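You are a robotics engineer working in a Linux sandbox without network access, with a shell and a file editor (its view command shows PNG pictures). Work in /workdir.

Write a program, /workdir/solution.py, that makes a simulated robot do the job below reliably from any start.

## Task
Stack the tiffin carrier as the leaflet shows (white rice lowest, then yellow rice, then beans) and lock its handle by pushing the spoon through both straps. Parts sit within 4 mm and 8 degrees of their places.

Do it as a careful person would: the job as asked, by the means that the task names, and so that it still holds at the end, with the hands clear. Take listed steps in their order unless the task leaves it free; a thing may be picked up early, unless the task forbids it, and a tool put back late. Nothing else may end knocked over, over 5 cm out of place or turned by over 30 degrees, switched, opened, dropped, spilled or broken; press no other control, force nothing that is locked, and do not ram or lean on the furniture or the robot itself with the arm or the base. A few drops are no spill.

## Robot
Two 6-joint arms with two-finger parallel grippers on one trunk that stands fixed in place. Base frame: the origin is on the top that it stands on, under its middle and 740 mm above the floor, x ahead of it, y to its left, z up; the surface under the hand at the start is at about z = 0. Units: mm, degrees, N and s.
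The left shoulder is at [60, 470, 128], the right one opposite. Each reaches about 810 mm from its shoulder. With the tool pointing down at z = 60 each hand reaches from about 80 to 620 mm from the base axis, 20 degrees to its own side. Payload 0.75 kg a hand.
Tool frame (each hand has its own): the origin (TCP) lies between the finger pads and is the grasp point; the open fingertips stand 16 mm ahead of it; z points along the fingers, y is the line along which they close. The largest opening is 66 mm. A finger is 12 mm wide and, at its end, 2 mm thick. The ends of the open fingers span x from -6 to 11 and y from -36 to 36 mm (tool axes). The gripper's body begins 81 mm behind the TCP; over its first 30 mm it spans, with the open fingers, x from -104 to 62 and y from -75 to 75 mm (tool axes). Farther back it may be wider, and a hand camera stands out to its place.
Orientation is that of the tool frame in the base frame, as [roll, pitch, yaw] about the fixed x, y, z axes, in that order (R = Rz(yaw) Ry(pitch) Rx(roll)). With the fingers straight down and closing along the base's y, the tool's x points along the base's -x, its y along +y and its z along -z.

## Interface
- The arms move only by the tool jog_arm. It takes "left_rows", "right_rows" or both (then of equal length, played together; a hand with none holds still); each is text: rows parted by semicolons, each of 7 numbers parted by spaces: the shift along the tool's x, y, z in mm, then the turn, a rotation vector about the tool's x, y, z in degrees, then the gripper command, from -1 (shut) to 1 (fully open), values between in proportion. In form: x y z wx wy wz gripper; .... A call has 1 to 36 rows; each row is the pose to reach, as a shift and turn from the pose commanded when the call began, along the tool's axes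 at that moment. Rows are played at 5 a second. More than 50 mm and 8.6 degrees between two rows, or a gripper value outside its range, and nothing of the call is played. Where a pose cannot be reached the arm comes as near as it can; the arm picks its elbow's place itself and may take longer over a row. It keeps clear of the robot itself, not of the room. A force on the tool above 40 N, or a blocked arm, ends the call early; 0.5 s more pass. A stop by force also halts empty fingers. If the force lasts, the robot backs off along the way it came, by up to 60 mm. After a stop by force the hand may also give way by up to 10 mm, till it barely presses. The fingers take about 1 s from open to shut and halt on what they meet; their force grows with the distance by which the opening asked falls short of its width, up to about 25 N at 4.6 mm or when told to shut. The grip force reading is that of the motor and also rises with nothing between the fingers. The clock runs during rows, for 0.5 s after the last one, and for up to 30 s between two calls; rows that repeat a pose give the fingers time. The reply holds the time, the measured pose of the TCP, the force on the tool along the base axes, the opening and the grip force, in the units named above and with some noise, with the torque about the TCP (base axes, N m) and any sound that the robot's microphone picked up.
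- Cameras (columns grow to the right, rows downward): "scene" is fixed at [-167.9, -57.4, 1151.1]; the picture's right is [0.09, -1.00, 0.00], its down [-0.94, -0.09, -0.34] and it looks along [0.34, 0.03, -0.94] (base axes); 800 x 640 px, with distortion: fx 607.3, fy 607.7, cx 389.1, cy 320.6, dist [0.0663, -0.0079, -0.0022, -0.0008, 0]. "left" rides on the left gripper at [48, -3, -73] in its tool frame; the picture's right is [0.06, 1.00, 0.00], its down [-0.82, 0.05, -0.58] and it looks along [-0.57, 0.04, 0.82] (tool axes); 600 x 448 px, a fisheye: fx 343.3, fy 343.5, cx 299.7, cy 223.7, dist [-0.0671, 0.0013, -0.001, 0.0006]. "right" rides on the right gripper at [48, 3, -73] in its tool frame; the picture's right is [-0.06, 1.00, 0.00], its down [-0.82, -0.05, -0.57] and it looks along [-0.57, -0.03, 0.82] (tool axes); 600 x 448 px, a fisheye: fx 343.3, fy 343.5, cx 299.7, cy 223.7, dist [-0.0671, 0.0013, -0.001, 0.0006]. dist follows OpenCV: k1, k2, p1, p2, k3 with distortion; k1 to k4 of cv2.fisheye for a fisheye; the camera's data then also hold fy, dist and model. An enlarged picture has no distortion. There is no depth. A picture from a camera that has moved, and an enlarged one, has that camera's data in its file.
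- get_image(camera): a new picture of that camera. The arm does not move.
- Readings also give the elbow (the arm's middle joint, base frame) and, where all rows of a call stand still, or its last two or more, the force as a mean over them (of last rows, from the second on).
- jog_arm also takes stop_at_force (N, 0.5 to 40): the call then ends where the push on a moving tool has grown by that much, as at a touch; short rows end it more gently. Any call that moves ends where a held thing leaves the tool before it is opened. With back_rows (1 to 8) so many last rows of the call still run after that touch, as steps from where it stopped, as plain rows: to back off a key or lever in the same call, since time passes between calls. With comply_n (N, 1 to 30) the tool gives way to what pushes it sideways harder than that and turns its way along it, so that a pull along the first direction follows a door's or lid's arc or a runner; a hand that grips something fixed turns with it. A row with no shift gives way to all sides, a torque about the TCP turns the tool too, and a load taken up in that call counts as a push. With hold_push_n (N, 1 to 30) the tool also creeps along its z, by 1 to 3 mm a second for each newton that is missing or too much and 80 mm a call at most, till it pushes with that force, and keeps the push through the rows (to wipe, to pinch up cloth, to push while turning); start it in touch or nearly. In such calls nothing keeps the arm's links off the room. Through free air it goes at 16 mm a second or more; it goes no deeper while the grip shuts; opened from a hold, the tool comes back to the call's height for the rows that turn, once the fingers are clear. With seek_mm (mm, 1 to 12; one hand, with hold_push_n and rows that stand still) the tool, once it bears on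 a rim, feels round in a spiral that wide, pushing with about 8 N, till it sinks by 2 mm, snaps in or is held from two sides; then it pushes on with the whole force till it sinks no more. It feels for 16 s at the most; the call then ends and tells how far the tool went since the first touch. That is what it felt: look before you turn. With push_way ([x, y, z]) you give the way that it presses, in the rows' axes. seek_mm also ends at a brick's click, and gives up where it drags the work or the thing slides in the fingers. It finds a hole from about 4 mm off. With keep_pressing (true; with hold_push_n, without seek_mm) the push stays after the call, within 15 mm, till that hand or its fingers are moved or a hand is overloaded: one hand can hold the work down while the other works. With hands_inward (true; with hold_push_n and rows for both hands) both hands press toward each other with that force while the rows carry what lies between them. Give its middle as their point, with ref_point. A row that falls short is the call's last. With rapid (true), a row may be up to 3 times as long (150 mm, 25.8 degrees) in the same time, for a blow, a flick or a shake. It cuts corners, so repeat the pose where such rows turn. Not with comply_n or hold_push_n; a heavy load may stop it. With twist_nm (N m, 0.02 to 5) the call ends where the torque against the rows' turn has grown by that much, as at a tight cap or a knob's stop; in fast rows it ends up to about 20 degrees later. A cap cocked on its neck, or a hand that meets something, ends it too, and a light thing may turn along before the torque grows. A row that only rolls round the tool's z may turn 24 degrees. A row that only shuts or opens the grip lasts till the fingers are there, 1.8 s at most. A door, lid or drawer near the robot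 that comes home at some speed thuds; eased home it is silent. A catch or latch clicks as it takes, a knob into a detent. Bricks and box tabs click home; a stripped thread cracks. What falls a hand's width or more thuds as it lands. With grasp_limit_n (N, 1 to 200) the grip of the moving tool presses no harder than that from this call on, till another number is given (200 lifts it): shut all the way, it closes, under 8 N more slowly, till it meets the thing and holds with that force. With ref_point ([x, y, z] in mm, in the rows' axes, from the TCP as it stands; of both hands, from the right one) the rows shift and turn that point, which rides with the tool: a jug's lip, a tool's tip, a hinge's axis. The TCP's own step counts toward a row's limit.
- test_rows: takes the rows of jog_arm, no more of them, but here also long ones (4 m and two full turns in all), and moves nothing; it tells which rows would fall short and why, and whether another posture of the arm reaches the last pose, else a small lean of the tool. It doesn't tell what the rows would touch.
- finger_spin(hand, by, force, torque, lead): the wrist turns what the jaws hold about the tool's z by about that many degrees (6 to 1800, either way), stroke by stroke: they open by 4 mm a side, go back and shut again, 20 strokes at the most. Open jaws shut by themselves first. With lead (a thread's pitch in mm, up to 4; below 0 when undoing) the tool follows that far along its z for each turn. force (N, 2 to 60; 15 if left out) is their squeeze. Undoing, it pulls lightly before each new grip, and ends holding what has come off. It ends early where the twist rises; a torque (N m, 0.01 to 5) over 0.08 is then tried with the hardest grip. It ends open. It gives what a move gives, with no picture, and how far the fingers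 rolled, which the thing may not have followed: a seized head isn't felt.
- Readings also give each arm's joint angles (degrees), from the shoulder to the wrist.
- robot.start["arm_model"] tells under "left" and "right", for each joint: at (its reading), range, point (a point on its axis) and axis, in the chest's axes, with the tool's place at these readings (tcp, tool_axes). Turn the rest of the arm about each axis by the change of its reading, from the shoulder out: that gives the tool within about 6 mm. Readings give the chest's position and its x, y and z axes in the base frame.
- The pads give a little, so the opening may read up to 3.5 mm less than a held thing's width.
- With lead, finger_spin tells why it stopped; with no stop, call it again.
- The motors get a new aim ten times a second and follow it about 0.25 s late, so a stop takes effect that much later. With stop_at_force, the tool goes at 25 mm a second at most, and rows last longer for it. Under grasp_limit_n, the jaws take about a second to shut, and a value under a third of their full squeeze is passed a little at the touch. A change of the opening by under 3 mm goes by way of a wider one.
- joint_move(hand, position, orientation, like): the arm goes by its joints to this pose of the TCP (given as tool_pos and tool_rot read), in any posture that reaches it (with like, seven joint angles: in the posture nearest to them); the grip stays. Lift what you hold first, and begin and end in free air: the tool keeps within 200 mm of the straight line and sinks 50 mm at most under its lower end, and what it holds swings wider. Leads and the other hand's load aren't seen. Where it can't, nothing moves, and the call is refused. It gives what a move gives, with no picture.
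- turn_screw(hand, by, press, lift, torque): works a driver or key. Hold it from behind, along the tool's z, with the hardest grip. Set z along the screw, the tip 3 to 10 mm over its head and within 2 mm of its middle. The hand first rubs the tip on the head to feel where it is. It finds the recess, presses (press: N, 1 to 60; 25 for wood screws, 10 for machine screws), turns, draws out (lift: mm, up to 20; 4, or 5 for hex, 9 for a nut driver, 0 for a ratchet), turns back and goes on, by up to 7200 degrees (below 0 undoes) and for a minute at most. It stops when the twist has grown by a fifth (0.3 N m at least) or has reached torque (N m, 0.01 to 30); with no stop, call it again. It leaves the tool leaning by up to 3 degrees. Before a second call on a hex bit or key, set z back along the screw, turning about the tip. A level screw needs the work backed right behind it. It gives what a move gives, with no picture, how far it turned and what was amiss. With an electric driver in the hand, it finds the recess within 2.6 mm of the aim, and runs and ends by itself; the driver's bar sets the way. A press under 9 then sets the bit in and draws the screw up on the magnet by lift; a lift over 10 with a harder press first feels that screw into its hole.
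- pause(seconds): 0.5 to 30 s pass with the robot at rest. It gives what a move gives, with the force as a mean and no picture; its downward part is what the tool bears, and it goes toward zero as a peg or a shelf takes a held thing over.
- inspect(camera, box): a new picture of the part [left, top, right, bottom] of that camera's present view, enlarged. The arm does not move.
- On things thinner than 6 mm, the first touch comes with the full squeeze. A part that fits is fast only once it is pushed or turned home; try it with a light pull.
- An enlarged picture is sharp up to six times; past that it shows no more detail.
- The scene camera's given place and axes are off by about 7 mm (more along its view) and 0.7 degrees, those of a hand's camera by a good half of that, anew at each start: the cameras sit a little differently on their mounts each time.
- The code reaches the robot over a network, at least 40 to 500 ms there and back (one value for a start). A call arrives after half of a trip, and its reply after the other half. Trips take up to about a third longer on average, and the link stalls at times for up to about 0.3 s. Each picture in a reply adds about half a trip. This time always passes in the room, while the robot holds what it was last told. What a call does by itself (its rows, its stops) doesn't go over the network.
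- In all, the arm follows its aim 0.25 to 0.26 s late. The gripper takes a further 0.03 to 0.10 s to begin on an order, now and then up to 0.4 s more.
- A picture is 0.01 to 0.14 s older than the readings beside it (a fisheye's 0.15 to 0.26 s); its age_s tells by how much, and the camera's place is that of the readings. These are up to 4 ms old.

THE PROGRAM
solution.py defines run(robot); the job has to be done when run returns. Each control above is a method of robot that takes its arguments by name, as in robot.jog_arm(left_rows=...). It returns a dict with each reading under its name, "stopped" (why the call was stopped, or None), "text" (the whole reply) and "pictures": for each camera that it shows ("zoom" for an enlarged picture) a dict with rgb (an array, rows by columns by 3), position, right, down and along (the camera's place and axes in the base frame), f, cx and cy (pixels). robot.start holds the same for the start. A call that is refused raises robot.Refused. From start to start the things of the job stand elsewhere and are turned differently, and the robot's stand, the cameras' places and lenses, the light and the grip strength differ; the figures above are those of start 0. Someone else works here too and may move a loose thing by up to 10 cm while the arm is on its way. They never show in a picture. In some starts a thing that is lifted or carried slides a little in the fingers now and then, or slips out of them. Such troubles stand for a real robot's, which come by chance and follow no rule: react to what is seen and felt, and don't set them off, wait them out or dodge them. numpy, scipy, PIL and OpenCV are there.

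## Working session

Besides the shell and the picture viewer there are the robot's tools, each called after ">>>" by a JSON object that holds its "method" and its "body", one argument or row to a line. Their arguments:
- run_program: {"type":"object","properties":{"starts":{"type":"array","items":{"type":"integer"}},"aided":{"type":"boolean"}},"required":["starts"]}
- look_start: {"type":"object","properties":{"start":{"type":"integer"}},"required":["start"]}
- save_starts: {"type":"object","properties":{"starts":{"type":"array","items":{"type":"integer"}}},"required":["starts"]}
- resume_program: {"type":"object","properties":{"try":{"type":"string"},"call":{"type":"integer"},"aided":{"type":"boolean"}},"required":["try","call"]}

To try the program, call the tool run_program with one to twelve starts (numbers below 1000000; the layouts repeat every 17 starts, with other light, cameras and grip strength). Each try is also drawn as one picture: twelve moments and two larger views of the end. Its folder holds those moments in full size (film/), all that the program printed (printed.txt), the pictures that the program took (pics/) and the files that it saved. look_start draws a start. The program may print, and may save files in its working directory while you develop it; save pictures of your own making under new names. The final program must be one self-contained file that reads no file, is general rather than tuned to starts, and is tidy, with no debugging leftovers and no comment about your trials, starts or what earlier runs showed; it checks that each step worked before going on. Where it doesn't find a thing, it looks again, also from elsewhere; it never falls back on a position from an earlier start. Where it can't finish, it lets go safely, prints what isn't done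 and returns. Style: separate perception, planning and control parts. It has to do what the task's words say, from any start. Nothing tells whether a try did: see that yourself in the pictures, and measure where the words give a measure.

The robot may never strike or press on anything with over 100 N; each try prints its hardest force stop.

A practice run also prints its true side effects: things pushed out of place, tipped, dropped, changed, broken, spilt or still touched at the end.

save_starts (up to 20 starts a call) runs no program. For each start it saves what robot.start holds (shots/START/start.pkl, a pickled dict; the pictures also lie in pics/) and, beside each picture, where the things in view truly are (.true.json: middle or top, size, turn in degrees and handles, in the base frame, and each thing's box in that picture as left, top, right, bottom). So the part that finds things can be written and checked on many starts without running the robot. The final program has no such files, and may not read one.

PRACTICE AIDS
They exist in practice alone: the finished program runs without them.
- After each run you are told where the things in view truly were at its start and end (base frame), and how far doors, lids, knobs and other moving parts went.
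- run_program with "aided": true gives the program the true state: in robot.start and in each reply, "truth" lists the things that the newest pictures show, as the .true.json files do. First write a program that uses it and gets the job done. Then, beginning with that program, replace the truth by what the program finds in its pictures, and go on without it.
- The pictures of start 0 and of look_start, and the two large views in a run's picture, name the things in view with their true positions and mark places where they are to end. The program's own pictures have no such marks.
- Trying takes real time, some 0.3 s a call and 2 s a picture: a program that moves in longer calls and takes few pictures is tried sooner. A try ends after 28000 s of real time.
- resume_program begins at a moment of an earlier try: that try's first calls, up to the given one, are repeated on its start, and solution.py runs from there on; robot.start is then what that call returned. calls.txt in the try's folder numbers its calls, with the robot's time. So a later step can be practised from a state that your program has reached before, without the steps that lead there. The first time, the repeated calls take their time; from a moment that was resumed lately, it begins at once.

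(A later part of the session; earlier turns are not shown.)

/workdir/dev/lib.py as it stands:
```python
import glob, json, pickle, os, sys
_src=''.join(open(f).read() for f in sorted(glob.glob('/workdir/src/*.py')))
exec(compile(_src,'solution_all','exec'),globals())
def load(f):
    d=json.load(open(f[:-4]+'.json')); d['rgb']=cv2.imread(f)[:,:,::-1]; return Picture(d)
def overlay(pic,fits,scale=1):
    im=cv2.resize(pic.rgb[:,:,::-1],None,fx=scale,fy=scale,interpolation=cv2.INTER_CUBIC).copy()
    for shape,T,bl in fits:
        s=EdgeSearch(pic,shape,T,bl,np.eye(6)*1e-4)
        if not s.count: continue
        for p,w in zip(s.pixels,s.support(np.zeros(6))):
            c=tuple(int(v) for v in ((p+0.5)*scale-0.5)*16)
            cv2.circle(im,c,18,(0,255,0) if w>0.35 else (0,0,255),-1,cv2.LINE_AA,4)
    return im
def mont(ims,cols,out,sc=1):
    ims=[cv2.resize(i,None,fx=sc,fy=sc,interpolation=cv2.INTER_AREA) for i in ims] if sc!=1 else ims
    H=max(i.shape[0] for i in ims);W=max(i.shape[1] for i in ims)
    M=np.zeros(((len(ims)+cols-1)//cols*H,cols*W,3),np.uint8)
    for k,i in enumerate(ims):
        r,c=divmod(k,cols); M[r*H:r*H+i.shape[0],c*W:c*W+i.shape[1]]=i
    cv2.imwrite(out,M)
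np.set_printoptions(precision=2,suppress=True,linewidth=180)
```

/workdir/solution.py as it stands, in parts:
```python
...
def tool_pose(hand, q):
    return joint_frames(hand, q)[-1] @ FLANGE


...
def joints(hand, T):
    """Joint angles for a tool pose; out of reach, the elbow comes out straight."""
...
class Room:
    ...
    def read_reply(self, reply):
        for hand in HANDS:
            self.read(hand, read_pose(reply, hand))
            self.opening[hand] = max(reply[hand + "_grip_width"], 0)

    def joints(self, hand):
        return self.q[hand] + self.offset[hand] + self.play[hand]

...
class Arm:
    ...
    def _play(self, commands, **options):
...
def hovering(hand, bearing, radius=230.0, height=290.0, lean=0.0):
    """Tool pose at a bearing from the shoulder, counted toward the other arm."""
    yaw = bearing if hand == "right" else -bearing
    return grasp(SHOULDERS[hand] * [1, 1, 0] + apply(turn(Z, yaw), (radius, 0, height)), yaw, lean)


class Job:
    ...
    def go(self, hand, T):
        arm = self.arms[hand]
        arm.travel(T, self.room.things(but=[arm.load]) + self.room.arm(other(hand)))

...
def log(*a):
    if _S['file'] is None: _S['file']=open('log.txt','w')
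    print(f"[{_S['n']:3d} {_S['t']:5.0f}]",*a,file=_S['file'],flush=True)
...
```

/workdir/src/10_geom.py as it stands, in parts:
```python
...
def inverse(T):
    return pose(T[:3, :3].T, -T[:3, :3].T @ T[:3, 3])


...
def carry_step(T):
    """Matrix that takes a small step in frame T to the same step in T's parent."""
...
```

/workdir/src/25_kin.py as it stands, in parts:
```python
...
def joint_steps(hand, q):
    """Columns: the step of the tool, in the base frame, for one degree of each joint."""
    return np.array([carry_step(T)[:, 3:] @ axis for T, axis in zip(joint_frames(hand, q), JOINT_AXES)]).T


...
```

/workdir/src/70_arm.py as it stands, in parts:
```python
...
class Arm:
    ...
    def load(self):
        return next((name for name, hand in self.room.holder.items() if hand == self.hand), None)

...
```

View /workdir/dev/a.png

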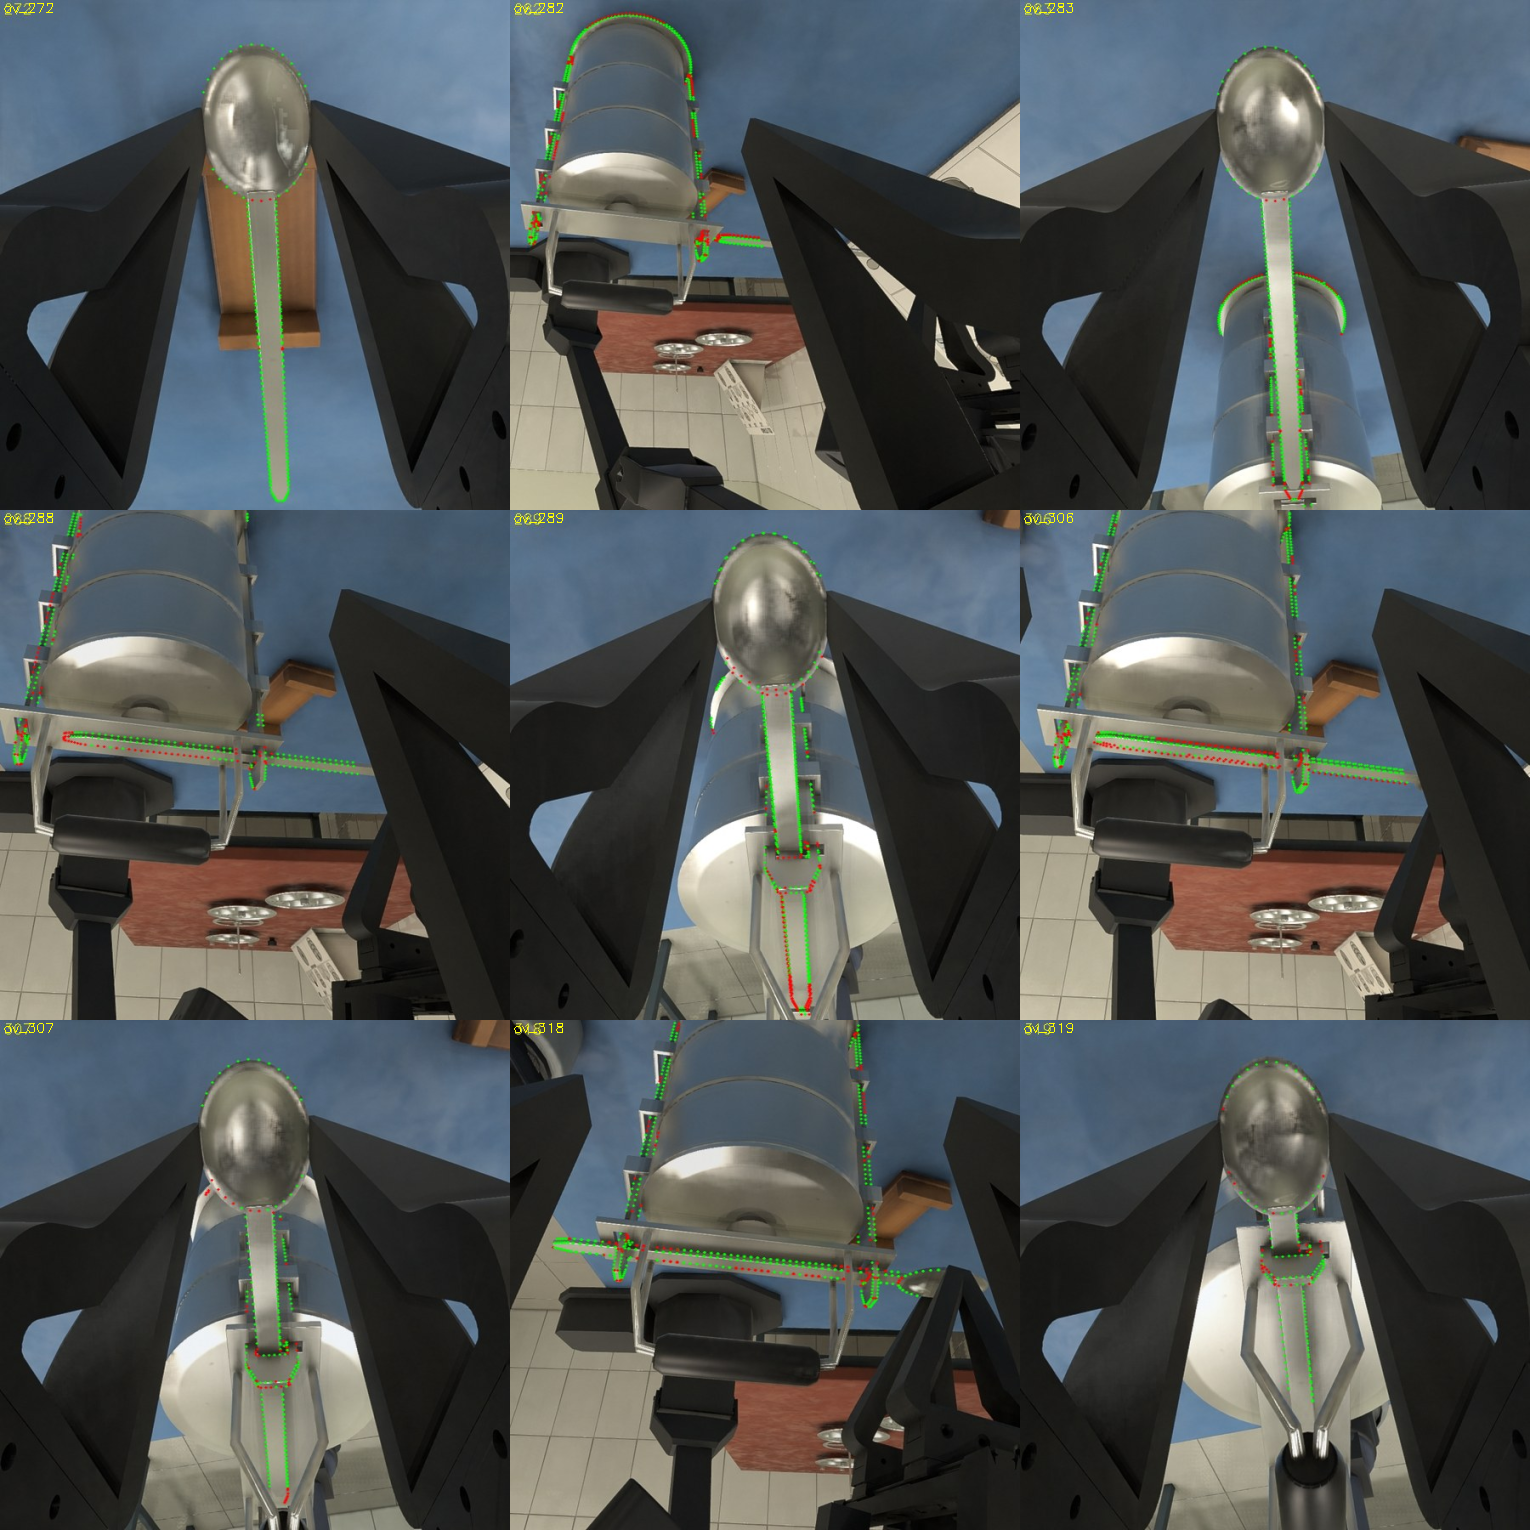

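```bash
cd /workdir; cat src/*.py > solution.py; cat >> solution.py <<'E'

import pickle
def run(robot):
    job=Job(robot); room=job.room; log=[]
    for hand,(r,z) in (('right',(450,200)),('left',(330,150))):
        arm=job.arms[hand]
        job.go(hand,hovering(hand,-15,r,300)); job.go(hand,hovering(hand,-15,r,z))
        q=joints(hand,arm.command)
        rng=np.random.default_rng(1)
        seq=[(1,2),(1,2),(-1,2),(-1,2),(1,8),(1,8),(-1,8),(-1,8),(0.3,2),(0.3,2),(0.3,2),(0.3,2),(0.3,2),(0.3,2),(0.3,2),(0.3,2),(-.3,2),(-.3,2),(-.3,2),(-.3,2),(-.3,2),(-.3,2),(-.3,2),(-.3,2)]
        for a,n in seq:
            d=a*np.array([1,2,-2,1,1,1.])*(1 if abs(a)==1 else 0.7)
            arm._play([tool_pose(hand,q+d*t) for t in np.arange(1,n+1)/n]); q=q+d
            rec=[q-room.q[hand]]
            for s in (0.5,0.5,1.5):
                room.read_reply(robot.pause(seconds=s)); rec.append(q-room.q[hand])
            log.append((hand,a,n,np.array(rec)))
    pickle.dump(log,open('log.pkl','wb'))
E
```

```text
(no output)
```

>>> {"method": "run_program", "body": {
  "starts": [12],
  "aided": true
}}

```text
start 12: the program ran to its end; ended at 291 s after 198 calls; force stops 0; side effects: none; picture: runs/013_start12/film.png
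truly, at the start (base frame, mm): tiffin carrier frame middle [180.0, -15.0, 92.0], turned -11.0 degrees; deep tiffin tier middle [497.0, 144.0, 29.0], turned 101.0 degrees; medium tiffin tier middle [502.0, 346.0, 25.0], turned 90.0 degrees; shallow tiffin tier middle [310.0, 241.0, 21.0], turned -155.0 degrees; tiffin lid middle [421.0, -85.0, 12.0], turned 173.0 degrees; carrier handle middle [348.0, 103.0, 29.0], turned 6.0 degrees; locking spoon middle [284.0, -215.0, 23.0], turned -113.0 degrees; spoon block middle [281.0, -222.0, 12.0], turned -113.0 degrees; leaflet middle [647.0, -182.0, 133.0], turned -94.0 degrees
truly, at the end (base frame, mm): tiffin carrier frame middle [180.0, -15.0, 92.0], turned -11.0 degrees; deep tiffin tier middle [497.0, 144.0, 29.0], turned 101.0 degrees; medium tiffin tier middle [502.0, 346.0, 25.0], turned 90.0 degrees; shallow tiffin tier middle [310.0, 241.0, 21.0], turned -155.0 degrees; tiffin lid middle [421.0, -85.0, 12.0], turned 173.0 degrees; carrier handle middle [348.0, 103.0, 29.0], turned 6.0 degrees; locking spoon middle [284.0, -215.0, 23.0], turned -113.0 degrees
```

```bash
cd /workdir; python3 - <<'E'
import pickle,numpy as np,glob
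np.set_printoptions(precision=2,suppress=True,linewidth=200,floatmode='fixed',sign=' ')
for h,a,n,r in pickle.load(open(sorted(glob.glob('runs/*_start12'))[-1]+'/log.pkl','rb')):
    print(h[0],f'{a:4.1f}',n,'j1',r[:,0],'j2',r[:,1],'j3',r[:,2],'j5',r[[0,3],3],'j6',r[[0,3],4],'j7',r[[0,3],5])
E
```

```text
r  1.0 2 j1 [ 0.50  0.48  0.46  0.44] j2 [-0.07 -0.23 -0.19 -0.23] j3 [-1.75 -1.51 -1.56 -1.45] j5 [ 0.05  0.05] j6 [ 0.48  0.44] j7 [ 0.64  0.58]
r  1.0 2 j1 [ 0.26  0.23  0.23  0.22] j2 [-0.14 -0.29 -0.29 -0.29] j3 [-1.50 -1.26 -1.19 -1.17] j5 [ 0.02 -0.08] j6 [ 0.25  0.06] j7 [ 0.17  0.22]
r -1.0 2 j1 [-0.35 -0.33 -0.31 -0.32] j2 [-1.81 -1.75 -1.73 -1.66] j3 [ 0.03 -0.07 -0.09 -0.17] j5 [ 0.04  0.14] j6 [-0.24 -0.20] j7 [-0.12 -0.18]
r -1.0 2 j1 [-0.28 -0.26 -0.24 -0.21] j2 [-1.44 -1.40 -1.38 -1.33] j3 [-0.57 -0.65 -0.65 -0.75] j5 [-0.14 -0.14] j6 [ 0.27  0.34] j7 [-0.17 -0.20]
r  1.0 8 j1 [ 0.28  0.28  0.26  0.25] j2 [-0.55 -0.58 -0.54 -0.59] j3 [-0.79 -0.71 -0.75 -0.64] j5 [-0.05 -0.05] j6 [-0.19 -0.20] j7 [ 0.10  0.07]
r  1.0 8 j1 [ 0.35  0.34  0.33  0.30] j2 [-0.28 -0.25 -0.29 -0.35] j3 [-1.34 -1.37 -1.29 -1.21] j5 [ 0.12  0.12] j6 [ 0.33  0.37] j7 [ 0.08  0.04]
r -1.0 8 j1 [-0.31 -0.30 -0.28 -0.25] j2 [-1.77 -1.73 -1.71 -1.68] j3 [-0.18 -0.22 -0.22 -0.21] j5 [-0.26 -0.26] j6 [ 0.02 -0.03] j7 [-0.21 -0.24]
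r -1.0 8 j1 [-0.34 -0.31 -0.29 -0.28] j2 [-1.71 -1.65 -1.64 -1.64] j3 [-0.26 -0.32 -0.32 -0.34] j5 [-0.24 -0.24] j6 [ 0.23  0.24] j7 [-0.04  0.02]
r  0.3 2 j1 [-0.06 -0.06 -0.06 -0.04] j2 [-1.20 -1.11 -1.10 -1.09] j3 [-0.77 -0.90 -0.89 -0.89] j5 [-0.03 -0.03] j6 [ 0.44  0.64] j7 [ 0.24  0.16]
r  0.3 2 j1 [ 0.13  0.16  0.15  0.16] j2 [-0.70 -0.81 -0.86 -0.83] j3 [-0.61 -0.48 -0.37 -0.39] j5 [ 0.18 -0.03] j6 [-0.22 -0.20] j7 [ 0.33  0.44]
r  0.3 2 j1 [ 0.35  0.35  0.33  0.32] j2 [-0.43 -0.45 -0.47 -0.49] j3 [-0.76 -0.69 -0.66 -0.64] j5 [ 0.19  0.19] j6 [-0.02 -0.09] j7 [ 0.54  0.50]
r  0.3 2 j1 [ 0.53  0.51  0.49  0.47] j2 [-0.52 -0.56 -0.60 -0.63] j3 [-0.76 -0.65 -0.57 -0.52] j5 [-0.11 -0.11] j6 [-0.13 -0.14] j7 [ 0.56  0.51]
r  0.3 2 j1 [ 0.40  0.38  0.36  0.38] j2 [-0.42 -0.46 -0.48 -0.46] j3 [-0.92 -0.84 -0.79 -0.74] j5 [ 0.10  0.10] j6 [ 0.05  0.01] j7 [ 0.43  0.42]
r  0.3 2 j1 [ 0.40  0.40  0.38  0.41] j2 [-0.50 -0.47 -0.51 -0.53] j3 [-0.86 -0.87 -0.79 -0.72] j5 [-0.09 -0.19] j6 [-0.00 -0.01] j7 [ 0.30  0.29]
r  0.3 2 j1 [ 0.46  0.40  0.40  0.37] j2 [-0.29 -0.35 -0.29 -0.23] j3 [-1.01 -0.91 -1.00 -1.07] j5 [ 0.02  0.02] j6 [ 0.25  0.36] j7 [ 0.25  0.15]
r  0.3 2 j1 [ 0.26  0.24  0.22  0.21] j2 [-0.74 -0.68 -0.72 -0.76] j3 [-0.53 -0.61 -0.54 -0.46] j5 [ 0.20  0.21] j6 [-0.26 -0.21] j7 [-0.08 -0.03]
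r -0.3 2 j1 [-0.02 -0.02 -0.03 -0.03] j2 [-1.14 -1.14 -1.19 -1.17] j3 [-0.10 -0.12 -0.06 -0.12] j5 [ 0.00 -0.00] j6 [-0.30 -0.35] j7 [-0.25 -0.26]
r -0.3 2 j1 [-0.24 -0.24 -0.23 -0.22] j2 [-1.61 -1.56 -1.56 -1.55] j3 [ 0.18  0.01  0.02  0.05] j5 [-0.20 -0.20] j6 [-0.23 -0.26] j7 [-0.06 -0.05]
r -0.3 2 j1 [-0.38 -0.36 -0.35 -0.34] j2 [-1.84 -1.74 -1.70 -1.66] j3 [-0.12 -0.25 -0.32 -0.36] j5 [-0.01 -0.01] j6 [ 0.09  0.25] j7 [-0.05 -0.11]
r -0.3 2 j1 [-0.34 -0.32 -0.31 -0.25] j2 [-1.82 -1.76 -1.82 -1.73] j3 [-0.29 -0.38 -0.26 -0.35] j5 [-0.22 -0.21] j6 [ 0.12  0.09] j7 [-0.31 -0.22]
r -0.3 2 j1 [-0.28 -0.25 -0.23 -0.22] j2 [-1.78 -1.74 -1.73 -1.69] j3 [-0.23 -0.26 -0.29 -0.30] j5 [-0.32 -0.32] j6 [ 0.10  0.09] j7 [-0.14 -0.17]
r -0.3 2 j1 [-0.25 -0.26 -0.25 -0.26] j2 [-1.75 -1.80 -1.75 -1.70] j3 [-0.06  0.01 -0.06 -0.14] j5 [-0.02  0.08] j6 [-0.10 -0.18] j7 [-0.06 -0.17]
r -0.3 2 j1 [-0.29 -0.24 -0.23 -0.23] j2 [-1.89 -1.78 -1.76 -1.67] j3 [ 0.07 -0.05 -0.06 -0.14] j5 [-0.03 -0.03] j6 [-0.20 -0.12] j7 [ 0.01 -0.03]
r -0.3 2 j1 [-0.31 -0.27 -0.24 -0.23] j2 [-1.74 -1.48 -1.45 -1.41] j3 [ 0.00 -0.41 -0.46 -0.52] j5 [-0.14 -0.14] j6 [-0.30  0.09] j7 [-0.00 -0.02]
l  1.0 2 j1 [-0.00  0.03  0.02 -0.00] j2 [ 0.03 -0.01  0.04  0.01] j3 [-1.21 -1.15 -1.17 -1.08] j5 [ 0.21  0.11] j6 [ 0.16  0.16] j7 [ 0.14  0.16]
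l  1.0 2 j1 [ 0.17  0.19  0.18  0.16] j2 [-0.08 -0.13 -0.16 -0.17] j3 [-1.34 -1.27 -1.19 -1.11] j5 [ 0.04 -0.06] j6 [ 0.26  0.13] j7 [ 0.22  0.22]
l -1.0 2 j1 [-0.33 -0.32 -0.30 -0.28] j2 [-1.20 -1.25 -1.22 -1.18] j3 [-0.33 -0.29 -0.32 -0.39] j5 [-0.21 -0.22] j6 [ 0.03 -0.03] j7 [-0.40 -0.36]
l -1.0 2 j1 [-0.35 -0.34 -0.33 -0.31] j2 [-1.13 -1.02 -1.01 -0.96] j3 [-0.08 -0.20 -0.24 -0.29] j5 [-0.06 -0.06] j6 [-0.23 -0.08] j7 [-0.36 -0.32]
l  1.0 8 j1 [ 0.31  0.30  0.29  0.26] j2 [-0.15 -0.11 -0.15 -0.18] j3 [-1.04 -1.07 -1.01 -0.93] j5 [ 0.32  0.32] j6 [ 0.07  0.08] j7 [ 0.42  0.38]
l  1.0 8 j1 [ 0.13  0.11  0.09  0.11] j2 [-0.19 -0.23 -0.18 -0.23] j3 [-1.34 -1.26 -1.29 -1.21] j5 [ 0.15  0.15] j6 [ 0.57  0.58] j7 [ 0.27  0.25]
l -1.0 8 j1 [ 0.04  0.03  0.04  0.07] j2 [-1.45 -1.30 -1.28 -1.30] j3 [ 0.06 -0.08 -0.12 -0.11] j5 [-0.42 -0.42] j6 [-0.21 -0.18] j7 [-0.00  0.03]
l -1.0 8 j1 [-0.07 -0.03 -0.02 -0.01] j2 [-1.24 -1.18 -1.16 -1.20] j3 [ 0.01 -0.08 -0.11 -0.06] j5 [-0.27 -0.06] j6 [-0.20 -0.28] j7 [-0.14 -0.12]
l  0.3 2 j1 [ 0.18  0.18  0.17  0.15] j2 [-0.76 -0.70 -0.72 -0.72] j3 [-0.48 -0.55 -0.51 -0.49] j5 [ 0.15  0.15] j6 [-0.08 -0.02] j7 [ 0.07  0.04]
l  0.3 2 j1 [ 0.11  0.10  0.10  0.08] j2 [-0.42 -0.54 -0.51 -0.52] j3 [-0.85 -0.79 -0.79 -0.80] j5 [ 0.05  0.05] j6 [-0.04  0.01] j7 [ 0.06  0.03]
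l  0.3 2 j1 [ 0.17  0.16  0.15  0.20] j2 [-0.32 -0.33 -0.34 -0.32] j3 [-0.92 -0.86 -0.80 -0.83] j5 [ 0.26  0.16] j6 [ 0.13  0.15] j7 [ 0.22  0.27]
l  0.3 2 j1 [ 0.35  0.40  0.38  0.37] j2 [-0.27 -0.22 -0.23 -0.29] j3 [-1.11 -1.15 -1.09 -0.99] j5 [ 0.16  0.06] j6 [ 0.19  0.19] j7 [ 0.37  0.41]
l  0.3 2 j1 [ 0.33  0.32  0.31  0.29] j2 [-0.16 -0.13 -0.14 -0.18] j3 [-1.20 -1.21 -1.16 -1.08] j5 [-0.04 -0.04] j6 [ 0.19  0.19] j7 [ 0.53  0.49]
l  0.3 2 j1 [ 0.29  0.26  0.25  0.21] j2 [-0.01 -0.06 -0.07 -0.06] j3 [-1.18 -1.12 -1.06 -1.01] j5 [ 0.17  0.17] j6 [ 0.34  0.32] j7 [ 0.49  0.42]
l  0.3 2 j1 [ 0.23  0.23  0.21  0.26] j2 [-0.38 -0.51 -0.47 -0.51] j3 [-0.86 -0.65 -0.68 -0.56] j5 [ 0.25  0.25] j6 [ 0.01 -0.15] j7 [ 0.04  0.07]
l  0.3 2 j1 [ 0.25  0.23  0.21  0.19] j2 [-0.31 -0.33 -0.37 -0.34] j3 [-0.89 -0.84 -0.77 -0.76] j5 [ 0.14  0.14] j6 [-0.10 -0.10] j7 [ 0.11  0.05]
l -0.3 2 j1 [-0.02 -0.02 -0.02  0.05] j2 [-0.75 -0.75 -0.75 -0.75] j3 [-0.31 -0.31 -0.31 -0.32] j5 [-0.06 -0.17] j6 [-0.35 -0.34] j7 [-0.16 -0.06]
l -0.3 2 j1 [-0.21 -0.18 -0.17 -0.16] j2 [-0.91 -0.88 -0.86 -0.82] j3 [-0.43 -0.46 -0.49 -0.55] j5 [-0.16 -0.16] j6 [ 0.01  0.05] j7 [-0.35 -0.30]
l -0.3 2 j1 [-0.02  0.01  0.02  0.05] j2 [-1.05 -1.03 -1.01 -0.98] j3 [-0.29 -0.34 -0.36 -0.40] j5 [-0.37 -0.37] j6 [-0.20 -0.17] j7 [-0.16 -0.19]
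l -0.3 2 j1 [-0.17 -0.16 -0.15 -0.14] j2 [-1.03 -0.94 -0.93 -0.90] j3 [-0.15 -0.18 -0.22 -0.25] j5 [-0.26 -0.26] j6 [-0.20 -0.12] j7 [-0.08 -0.04]
l -0.3 2 j1 [-0.30 -0.29 -0.26 -0.26] j2 [-1.20 -1.18 -1.15 -1.11] j3 [-0.05 -0.07 -0.12 -0.16] j5 [-0.06 -0.06] j6 [-0.25 -0.21] j7 [-0.29 -0.24]
l -0.3 2 j1 [-0.27 -0.32 -0.31 -0.30] j2 [-1.10 -1.07 -1.06 -1.02] j3 [-0.18 -0.21 -0.25 -0.30] j5 [-0.16 -0.06] j6 [-0.12 -0.10] j7 [-0.38 -0.43]
l -0.3 2 j1 [-0.20 -0.19 -0.17 -0.14] j2 [-1.41 -1.39 -1.37 -1.34] j3 [ 0.12  0.09  0.05  0.02] j5 [-0.26 -0.26] j6 [-0.33 -0.30] j7 [-0.32 -0.27]
l -0.3 2 j1 [-0.15 -0.18 -0.18 -0.17] j2 [-1.19 -1.22 -1.22 -1.18] j3 [-0.04  0.00  0.00 -0.04] j5 [-0.16 -0.06] j6 [-0.21 -0.31] j7 [-0.14 -0.18]
```

```bash
cd /workdir/dev; cat > t_lag.py <<'E'
from lib import *
np.set_printoptions(precision=2,suppress=True,linewidth=200,floatmode='fixed',sign=' ')
for h,a,n,r in pickle.load(open('../runs/013_start12/log.pkl','rb')):
    rr,z={'right':(450,200),'left':(330,150)}[h]
    T=hovering(h,-15,rr,z); q=joints(h,T)
    J=carry_step(inverse(T))@joint_steps(h,q)
    print(h[0],f'{a:4.1f}',n,J@r[1],'step',(J@(a*np.array([1,2,-2,1,1,1.])*(1 if abs(a)==1 else 0.7))))
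E
python3 t_lag.py | head -24; python3 - <<'E'
import pickle,numpy as np
d=pickle.load(open('/workdir/runs/011_start0/log.pkl','rb'))
print(type(d),len(d)); print(str(d[0])[:1500])
E
```

```text
r  1.0 2 [-2.92  3.96 -9.69 -0.05 -1.34  0.14] step [-5.75 11.37  5.35 -1.00  1.00 -0.08]
r  1.0 2 [-3.25  1.51 -8.85  0.08 -1.49  0.01] step [-5.75 11.37  5.35 -1.00  1.00 -0.08]
r -1.0 2 [  1.75  -2.43 -14.18  -0.04  -2.03   0.23] step [  5.75 -11.37  -5.35   1.00  -1.00   0.08]
r -1.0 2 [  1.22  -2.54 -14.43   0.14  -1.74   0.12] step [  5.75 -11.37  -5.35   1.00  -1.00   0.08]
r  1.0 8 [-2.15  2.01 -8.28  0.05 -1.53 -0.17] step [-5.75 11.37  5.35 -1.00  1.00 -0.08]
r  1.0 8 [-2.36  3.13 -9.12 -0.12 -1.19 -0.28] step [-5.75 11.37  5.35 -1.00  1.00 -0.08]
r -1.0 8 [  2.06  -3.23 -14.79   0.26  -1.92   0.13] step [  5.75 -11.37  -5.35   1.00  -1.00   0.08]
r -1.0 8 [  2.37  -3.26 -14.74   0.24  -1.74   0.32] step [  5.75 -11.37  -5.35   1.00  -1.00   0.08]
r  0.3 2 [  0.92  -0.60 -13.41   0.03  -1.43   0.20] step [-1.21  2.39  1.12 -0.21  0.21 -0.02]
r  0.3 2 [-1.05  1.17 -8.88  0.02 -1.52  0.28] step [-1.21  2.39  1.12 -0.21  0.21 -0.02]
r  0.3 2 [-1.67  3.40 -7.16 -0.18 -1.21  0.17] step [-1.21  2.39  1.12 -0.21  0.21 -0.02]
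r  0.3 2 [-1.79  3.64 -7.85  0.11 -1.40  0.04] step [-1.21  2.39  1.12 -0.21  0.21 -0.02]
r  0.3 2 [-1.83  3.35 -8.01 -0.10 -1.29  0.03] step [-1.21  2.39  1.12 -0.21  0.21 -0.02]
r  0.3 2 [-1.70  2.82 -8.28  0.09 -1.27 -0.10] step [-1.21  2.39  1.12 -0.21  0.21 -0.02]
r  0.3 2 [-1.52  3.23 -7.53 -0.02 -1.05 -0.22] step [-1.21  2.39  1.12 -0.21  0.21 -0.02]
r  0.3 2 [-1.32  2.64 -8.53 -0.21 -1.43 -0.35] step [-1.21  2.39  1.12 -0.21  0.21 -0.02]
r -0.3 2 [ 0.41 -0.17 -9.64 -0.00 -1.54 -0.23] step [ 1.21 -2.39 -1.12  0.21 -0.21  0.02]
r -0.3 2 [  1.70  -2.58 -12.26   0.20  -1.76   0.29] step [ 1.21 -2.39 -1.12  0.21 -0.21  0.02]
r -0.3 2 [  2.66  -2.86 -15.09   0.00  -1.78   0.33] step [ 1.21 -2.39 -1.12  0.21 -0.21  0.02]
r -0.3 2 [  2.05  -3.29 -15.87   0.21  -1.99   0.05] step [ 1.21 -2.39 -1.12  0.21 -0.21  0.02]
r -0.3 2 [  2.23  -3.07 -15.13   0.32  -1.90   0.07] step [ 1.21 -2.39 -1.12  0.21 -0.21  0.02]
r -0.3 2 [  1.99  -1.80 -14.16  -0.08  -2.02   0.19] step [ 1.21 -2.39 -1.12  0.21 -0.21  0.02]
r -0.3 2 [  2.22  -1.98 -14.30   0.03  -1.93   0.30] step [ 1.21 -2.39 -1.12  0.21 -0.21  0.02]
r -0.3 2 [  1.19  -2.63 -13.83   0.14  -1.84   0.32] step [ 1.21 -2.39 -1.12  0.21 -0.21  0.02]
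<class 'list'> 90
('plain', 0, 0, array([17.22136311, 13.71316284,  0.        , 70.16448733,  0.48342188,
       86.1340073 , -2.76908239]), array([17.21314404, 13.66221408,  0.        , 69.90383628,  0.86838002,
       85.66002862, -3.09492535]), array([17.44085644, 13.85881122,  0.        , 70.18634721,  0.30630074,
       86.0590676 , -2.34507961]))
```

```bash
cd /workdir && ls . src dev runs && cat build.sh && wc -l src/*.py dev/*.py && cat src/00_head.py src/10_geom.py
```

```text
.:
build.sh
dev
pics
runs
shots
solution.py
src
start0

dev:
Ts.pkl
a.png
b.png
dim_frame.pkl
dim_handle.pkl
dim_lid.pkl
dim_spoon.pkl
dim_tier.pkl
err.py
fing.py
fing2.py
he.py
kin.py
layouts.py
lib.py
m0.png
m1.png
m2.png
meas.py
meas2.py
models0.py
mont.py
r2.py
rect.py
suffix.py
t_base.py
t_fric.py
t_kin.py
t_lag.py
t_plan.py
t_route.py
t_why.py
truth.py

runs:
002_start2
002_start3
003_start2
003_start3
004_start3
005_start0
007_start3
008_start3
009_start0
009_start14
010_start1
010_start4
010_start5
010_start6
011_start0
011_start5
011_start8
012_start12
013_start12

src:
00_head.py
10_geom.py
20_things.py
25_kin.py
30_fit.py
40_room.py
50_find.py
60_plan.py
70_arm.py
80_job.py
#!/bin/sh
cd /workdir; cat src/*.py > solution.py; [ "$1" = final ] || cat dev/suffix.py >> solution.py; python3 -c "import ast;ast.parse(open('solution.py').read())"; wc -l solution.py
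    27 src/00_head.py
   192 src/10_geom.py
   192 src/20_things.py
    61 src/25_kin.py
   204 src/30_fit.py
   234 src/40_room.py
     4 src/50_find.py
   264 src/60_plan.py
   103 src/70_arm.py
   265 src/80_job.py
    12 dev/err.py
    50 dev/fing.py
    17 dev/fing2.py
    13 dev/he.py
    76 dev/kin.py
    14 dev/layouts.py
    22 dev/lib.py
    23 dev/meas.py
    39 dev/meas2.py
    54 dev/models0.py
    11 dev/mont.py
    13 dev/r2.py
    19 dev/rect.py
   103 dev/suffix.py
    13 dev/t_base.py
    14 dev/t_fric.py
    11 dev/t_kin.py
     7 dev/t_lag.py
    26 dev/t_plan.py
    12 dev/t_route.py
    11 dev/t_why.py
     9 dev/truth.py
  2115 total
"""Stack a tiffin carrier and lock its handle with the spoon.

Parts of the program:
  geometry    poses, twists and the shapes of the things
  perception  pictures, edge fitting and a filter that keeps the room's state
  planning    arm kinematics, clearances, grasps and viewpoints
  control     arm motion, picking, threading and the job itself

Lengths are in mm, angles in degrees unless a name says otherwise.
"""
import functools
import itertools

import cv2
import numpy as np
from scipy.spatial import ConvexHull
from scipy.spatial.transform import Rotation

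X, Y, Z = np.eye(3)
HANDS = ("left", "right")
FAR = 45.0


class Trouble(Exception):
    """A step did not work out."""


# ----------------------------------------------------------------------------
# Geometry
# ----------------------------------------------------------------------------

def pose(rotation=None, position=(0, 0, 0)):
    T = np.eye(4)
    if rotation is not None:
        T[:3, :3] = rotation
    T[:3, 3] = position
    return T


def shift(x, y, z):
    return pose(None, (x, y, z))


def turn(axis, degrees):
    x, y, z = axis
    K = np.array([[0, -z, y], [z, 0, -x], [-y, x, 0]])
    a = np.radians(degrees)
    return pose(np.eye(3) + np.sin(a) * K + (1 - np.cos(a)) * K @ K)


def standing(x, y, yaw, z=0.0):
    return shift(x, y, z) @ turn(Z, yaw)


def inverse(T):
    return pose(T[:3, :3].T, -T[:3, :3].T @ T[:3, 3])


def apply(T, points):
    return np.asarray(points, float) @ T[:3, :3].T + T[:3, 3]


def from_step(step):
    """Pose of a step: a shift followed by a rotation vector in degrees."""
    return pose(Rotation.from_rotvec(step[3:], degrees=True).as_matrix(), step[:3])


def to_step(T):
    return np.r_[T[:3, 3], Rotation.from_matrix(T[:3, :3]).as_rotvec(degrees=True)]


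def carry_step(T):
    """Matrix that takes a small step in frame T to the same step in T's parent."""
    R = T[:3, :3]
    A = np.zeros((6, 6))
    A[:3, :3] = A[3:, 3:] = R
    A[:3, 3:] = np.cross(T[:3, 3], R.T).T * np.radians(1)
    return A


def unit(v):
    v = np.asarray(v, float)
    return v / (np.linalg.norm(v, axis=-1, keepdims=True) + 1e-12)


def norm(v):
    return float(np.linalg.norm(v))


def heading(v):
    return float(np.degrees(np.arctan2(v[1], v[0])))


def wrap(angle, period=360.0):
    return (angle + period / 2) % period - period / 2


def tilt_of(T):
    return float(np.degrees(np.arccos(np.clip(T[2, 2], -1, 1))))


def box_corners(x, y, z):
    return np.array(list(itertools.product(x, y, z)), float)


def ring(radius, z, count=24):
    a = np.arange(count) * 2 * np.pi / count
    return np.c_[radius * np.cos(a), radius * np.sin(a), np.full(count, float(z))]


class Shape:
    """A rigid body as visible edges and as convex solids that hide and collide."""

    def __init__(self):
        self.points = np.zeros((0, 3))
        self.tangents = np.zeros((0, 3))
        self.rods = []
        self.solids = []
        self.skin = np.zeros((0, 3))
        self.low, self.high = np.full(3, np.inf), np.full(3, -np.inf)

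    def _add(self, points, tangents):
        self.points = np.r_[self.points, points]
        self.tangents = np.r_[self.tangents, np.broadcast_to(unit(tangents), points.shape)]

    def path(self, corners, closed=False, spacing=3.0):
        corners = np.asarray(corners, float)
        ends = np.roll(corners, -1, 0) if closed else corners[1:]
        for a, b in zip(corners, ends):
            length = norm(b - a)
            count = int(max(length / spacing, min(length / 1.3, 6)) + 0.5) or 1
            self._add(a + np.outer((np.arange(count) + 0.5) / count, b - a), b - a)

    def oval(self, radius, z, x=0.0, width=None, spacing=3.0):
        width = width or radius
        count = int(max(np.pi * (radius + width) / spacing, 32))
        a = np.arange(count) * 2 * np.pi / count
        self._add(np.c_[x + radius * np.cos(a), width * np.sin(a), np.full(count, float(z))],
                  np.c_[-radius * np.sin(a), width * np.cos(a), np.zeros(count)])

    def cut(self, outline, depth):
        """Edges of a flat outline drawn out along `depth`."""
        outline = np.asarray(outline, float)
        self.path(outline, closed=True)
        self.path(outline + depth, closed=True)
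        for corner in outline:
            self.path([corner, corner + depth])

    def solid(self, corners):
        hull = ConvexHull(np.asarray(corners, float))
        planes = hull.equations
        self.solids.append(planes[np.unique(planes.round(3), axis=0, return_index=True)[1]])
        skin = [self.skin]
        for face in hull.points[hull.simplices]:
            for a, b in zip(face, np.roll(face, 1, 0)):
                skin.append(np.linspace(a, b, int(norm(b - a) / 12) + 2))
        skin = np.concatenate(skin)
        self.skin = skin[np.unique((skin / 6).round(), axis=0, return_index=True)[1]]
        self.low, self.high = np.minimum(self.low, hull.min_bound), np.maximum(self.high, hull.max_bound)

    def block(self, x, y, z):
        self.solid(box_corners(x, y, z))

    def rod(self, a, b, radius):
        """A cylinder: its outline depends on where it is seen from."""
        a, b = np.array(a, float), np.array(b, float)
        self.rods.append((a, b, radius))
        along = unit(b - a)
        side = unit(np.cross(along, X if abs(along[0]) < 0.9 else Y))
        section = ring(radius, 0, 24 if radius > 5 else 6) @ np.array([side, np.cross(along, side), along])
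        self.solid(np.r_[a + section, b + section])

    def edges(self, eye):
        """Edge points and their directions, for an eye in the shape's frame."""
        points, tangents = [self.points], [self.tangents]
        for a, b, radius in self.rods:
            along = unit(b - a)
            away = eye - a - along * ((eye - a) @ along)
            cosine = radius / norm(away)
            if cosine < 0.98:
                count = int(norm(b - a) / 2.5) + 1
                spine = a + np.outer((np.arange(count) + 0.5) / count, b - a) + radius * cosine * unit(away)
                side = radius * np.sqrt(1 - cosine ** 2) * np.cross(along, unit(away))
                points += [spine + side, spine - side]
                tangents.append(np.tile(along, (2 * count, 1)))
        return np.concatenate(points), np.concatenate(tangents)

    def hides(self, eye, points, margin):
        """Which sight lines pass through a solid grown by `margin`."""
        hidden = np.zeros(len(points), bool)
        for planes in self.solids:
            at_eye = planes[:, :3] @ eye + planes[:, 3] - margin
            rate = (points - eye) @ planes[:, :3].T
            rate[np.abs(rate) < 1e-9] = 1e-9
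            crossing = -at_eye / rate
            enter = np.where(rate < 0, crossing, 0).max(1, initial=0)
            leave = np.where(rate > 0, crossing, 1).min(1, initial=1)
            hidden |= enter < leave
        return hidden

    def gap(self, points):
        """About how far the nearest of the points is from the solids, up to FAR."""
        points = points[((points > self.low - FAR) & (points < self.high + FAR)).all(1)]
        if not len(points):
            return FAR
        return min([FAR] + [(points @ p[:, :3].T + p[:, 3]).max(1).min() for p in self.solids])


def clearance(bodies, others):
    """Least distance, up to FAR, between two lists of (shape, pose)."""
    least = FAR
    for (a, A), (b, B) in itertools.product(bodies, others):
        between = inverse(A) @ B
        apart = norm(apply(between, b.low + b.high) + between[:3, 3] - a.low - a.high) / 2
        if apart < (norm(a.high - a.low) + norm(b.high - b.low)) / 2 + least:
            least = min(least, a.gap(apply(between, b.skin)), b.gap(apply(inverse(between), a.skin)))
    return least
```

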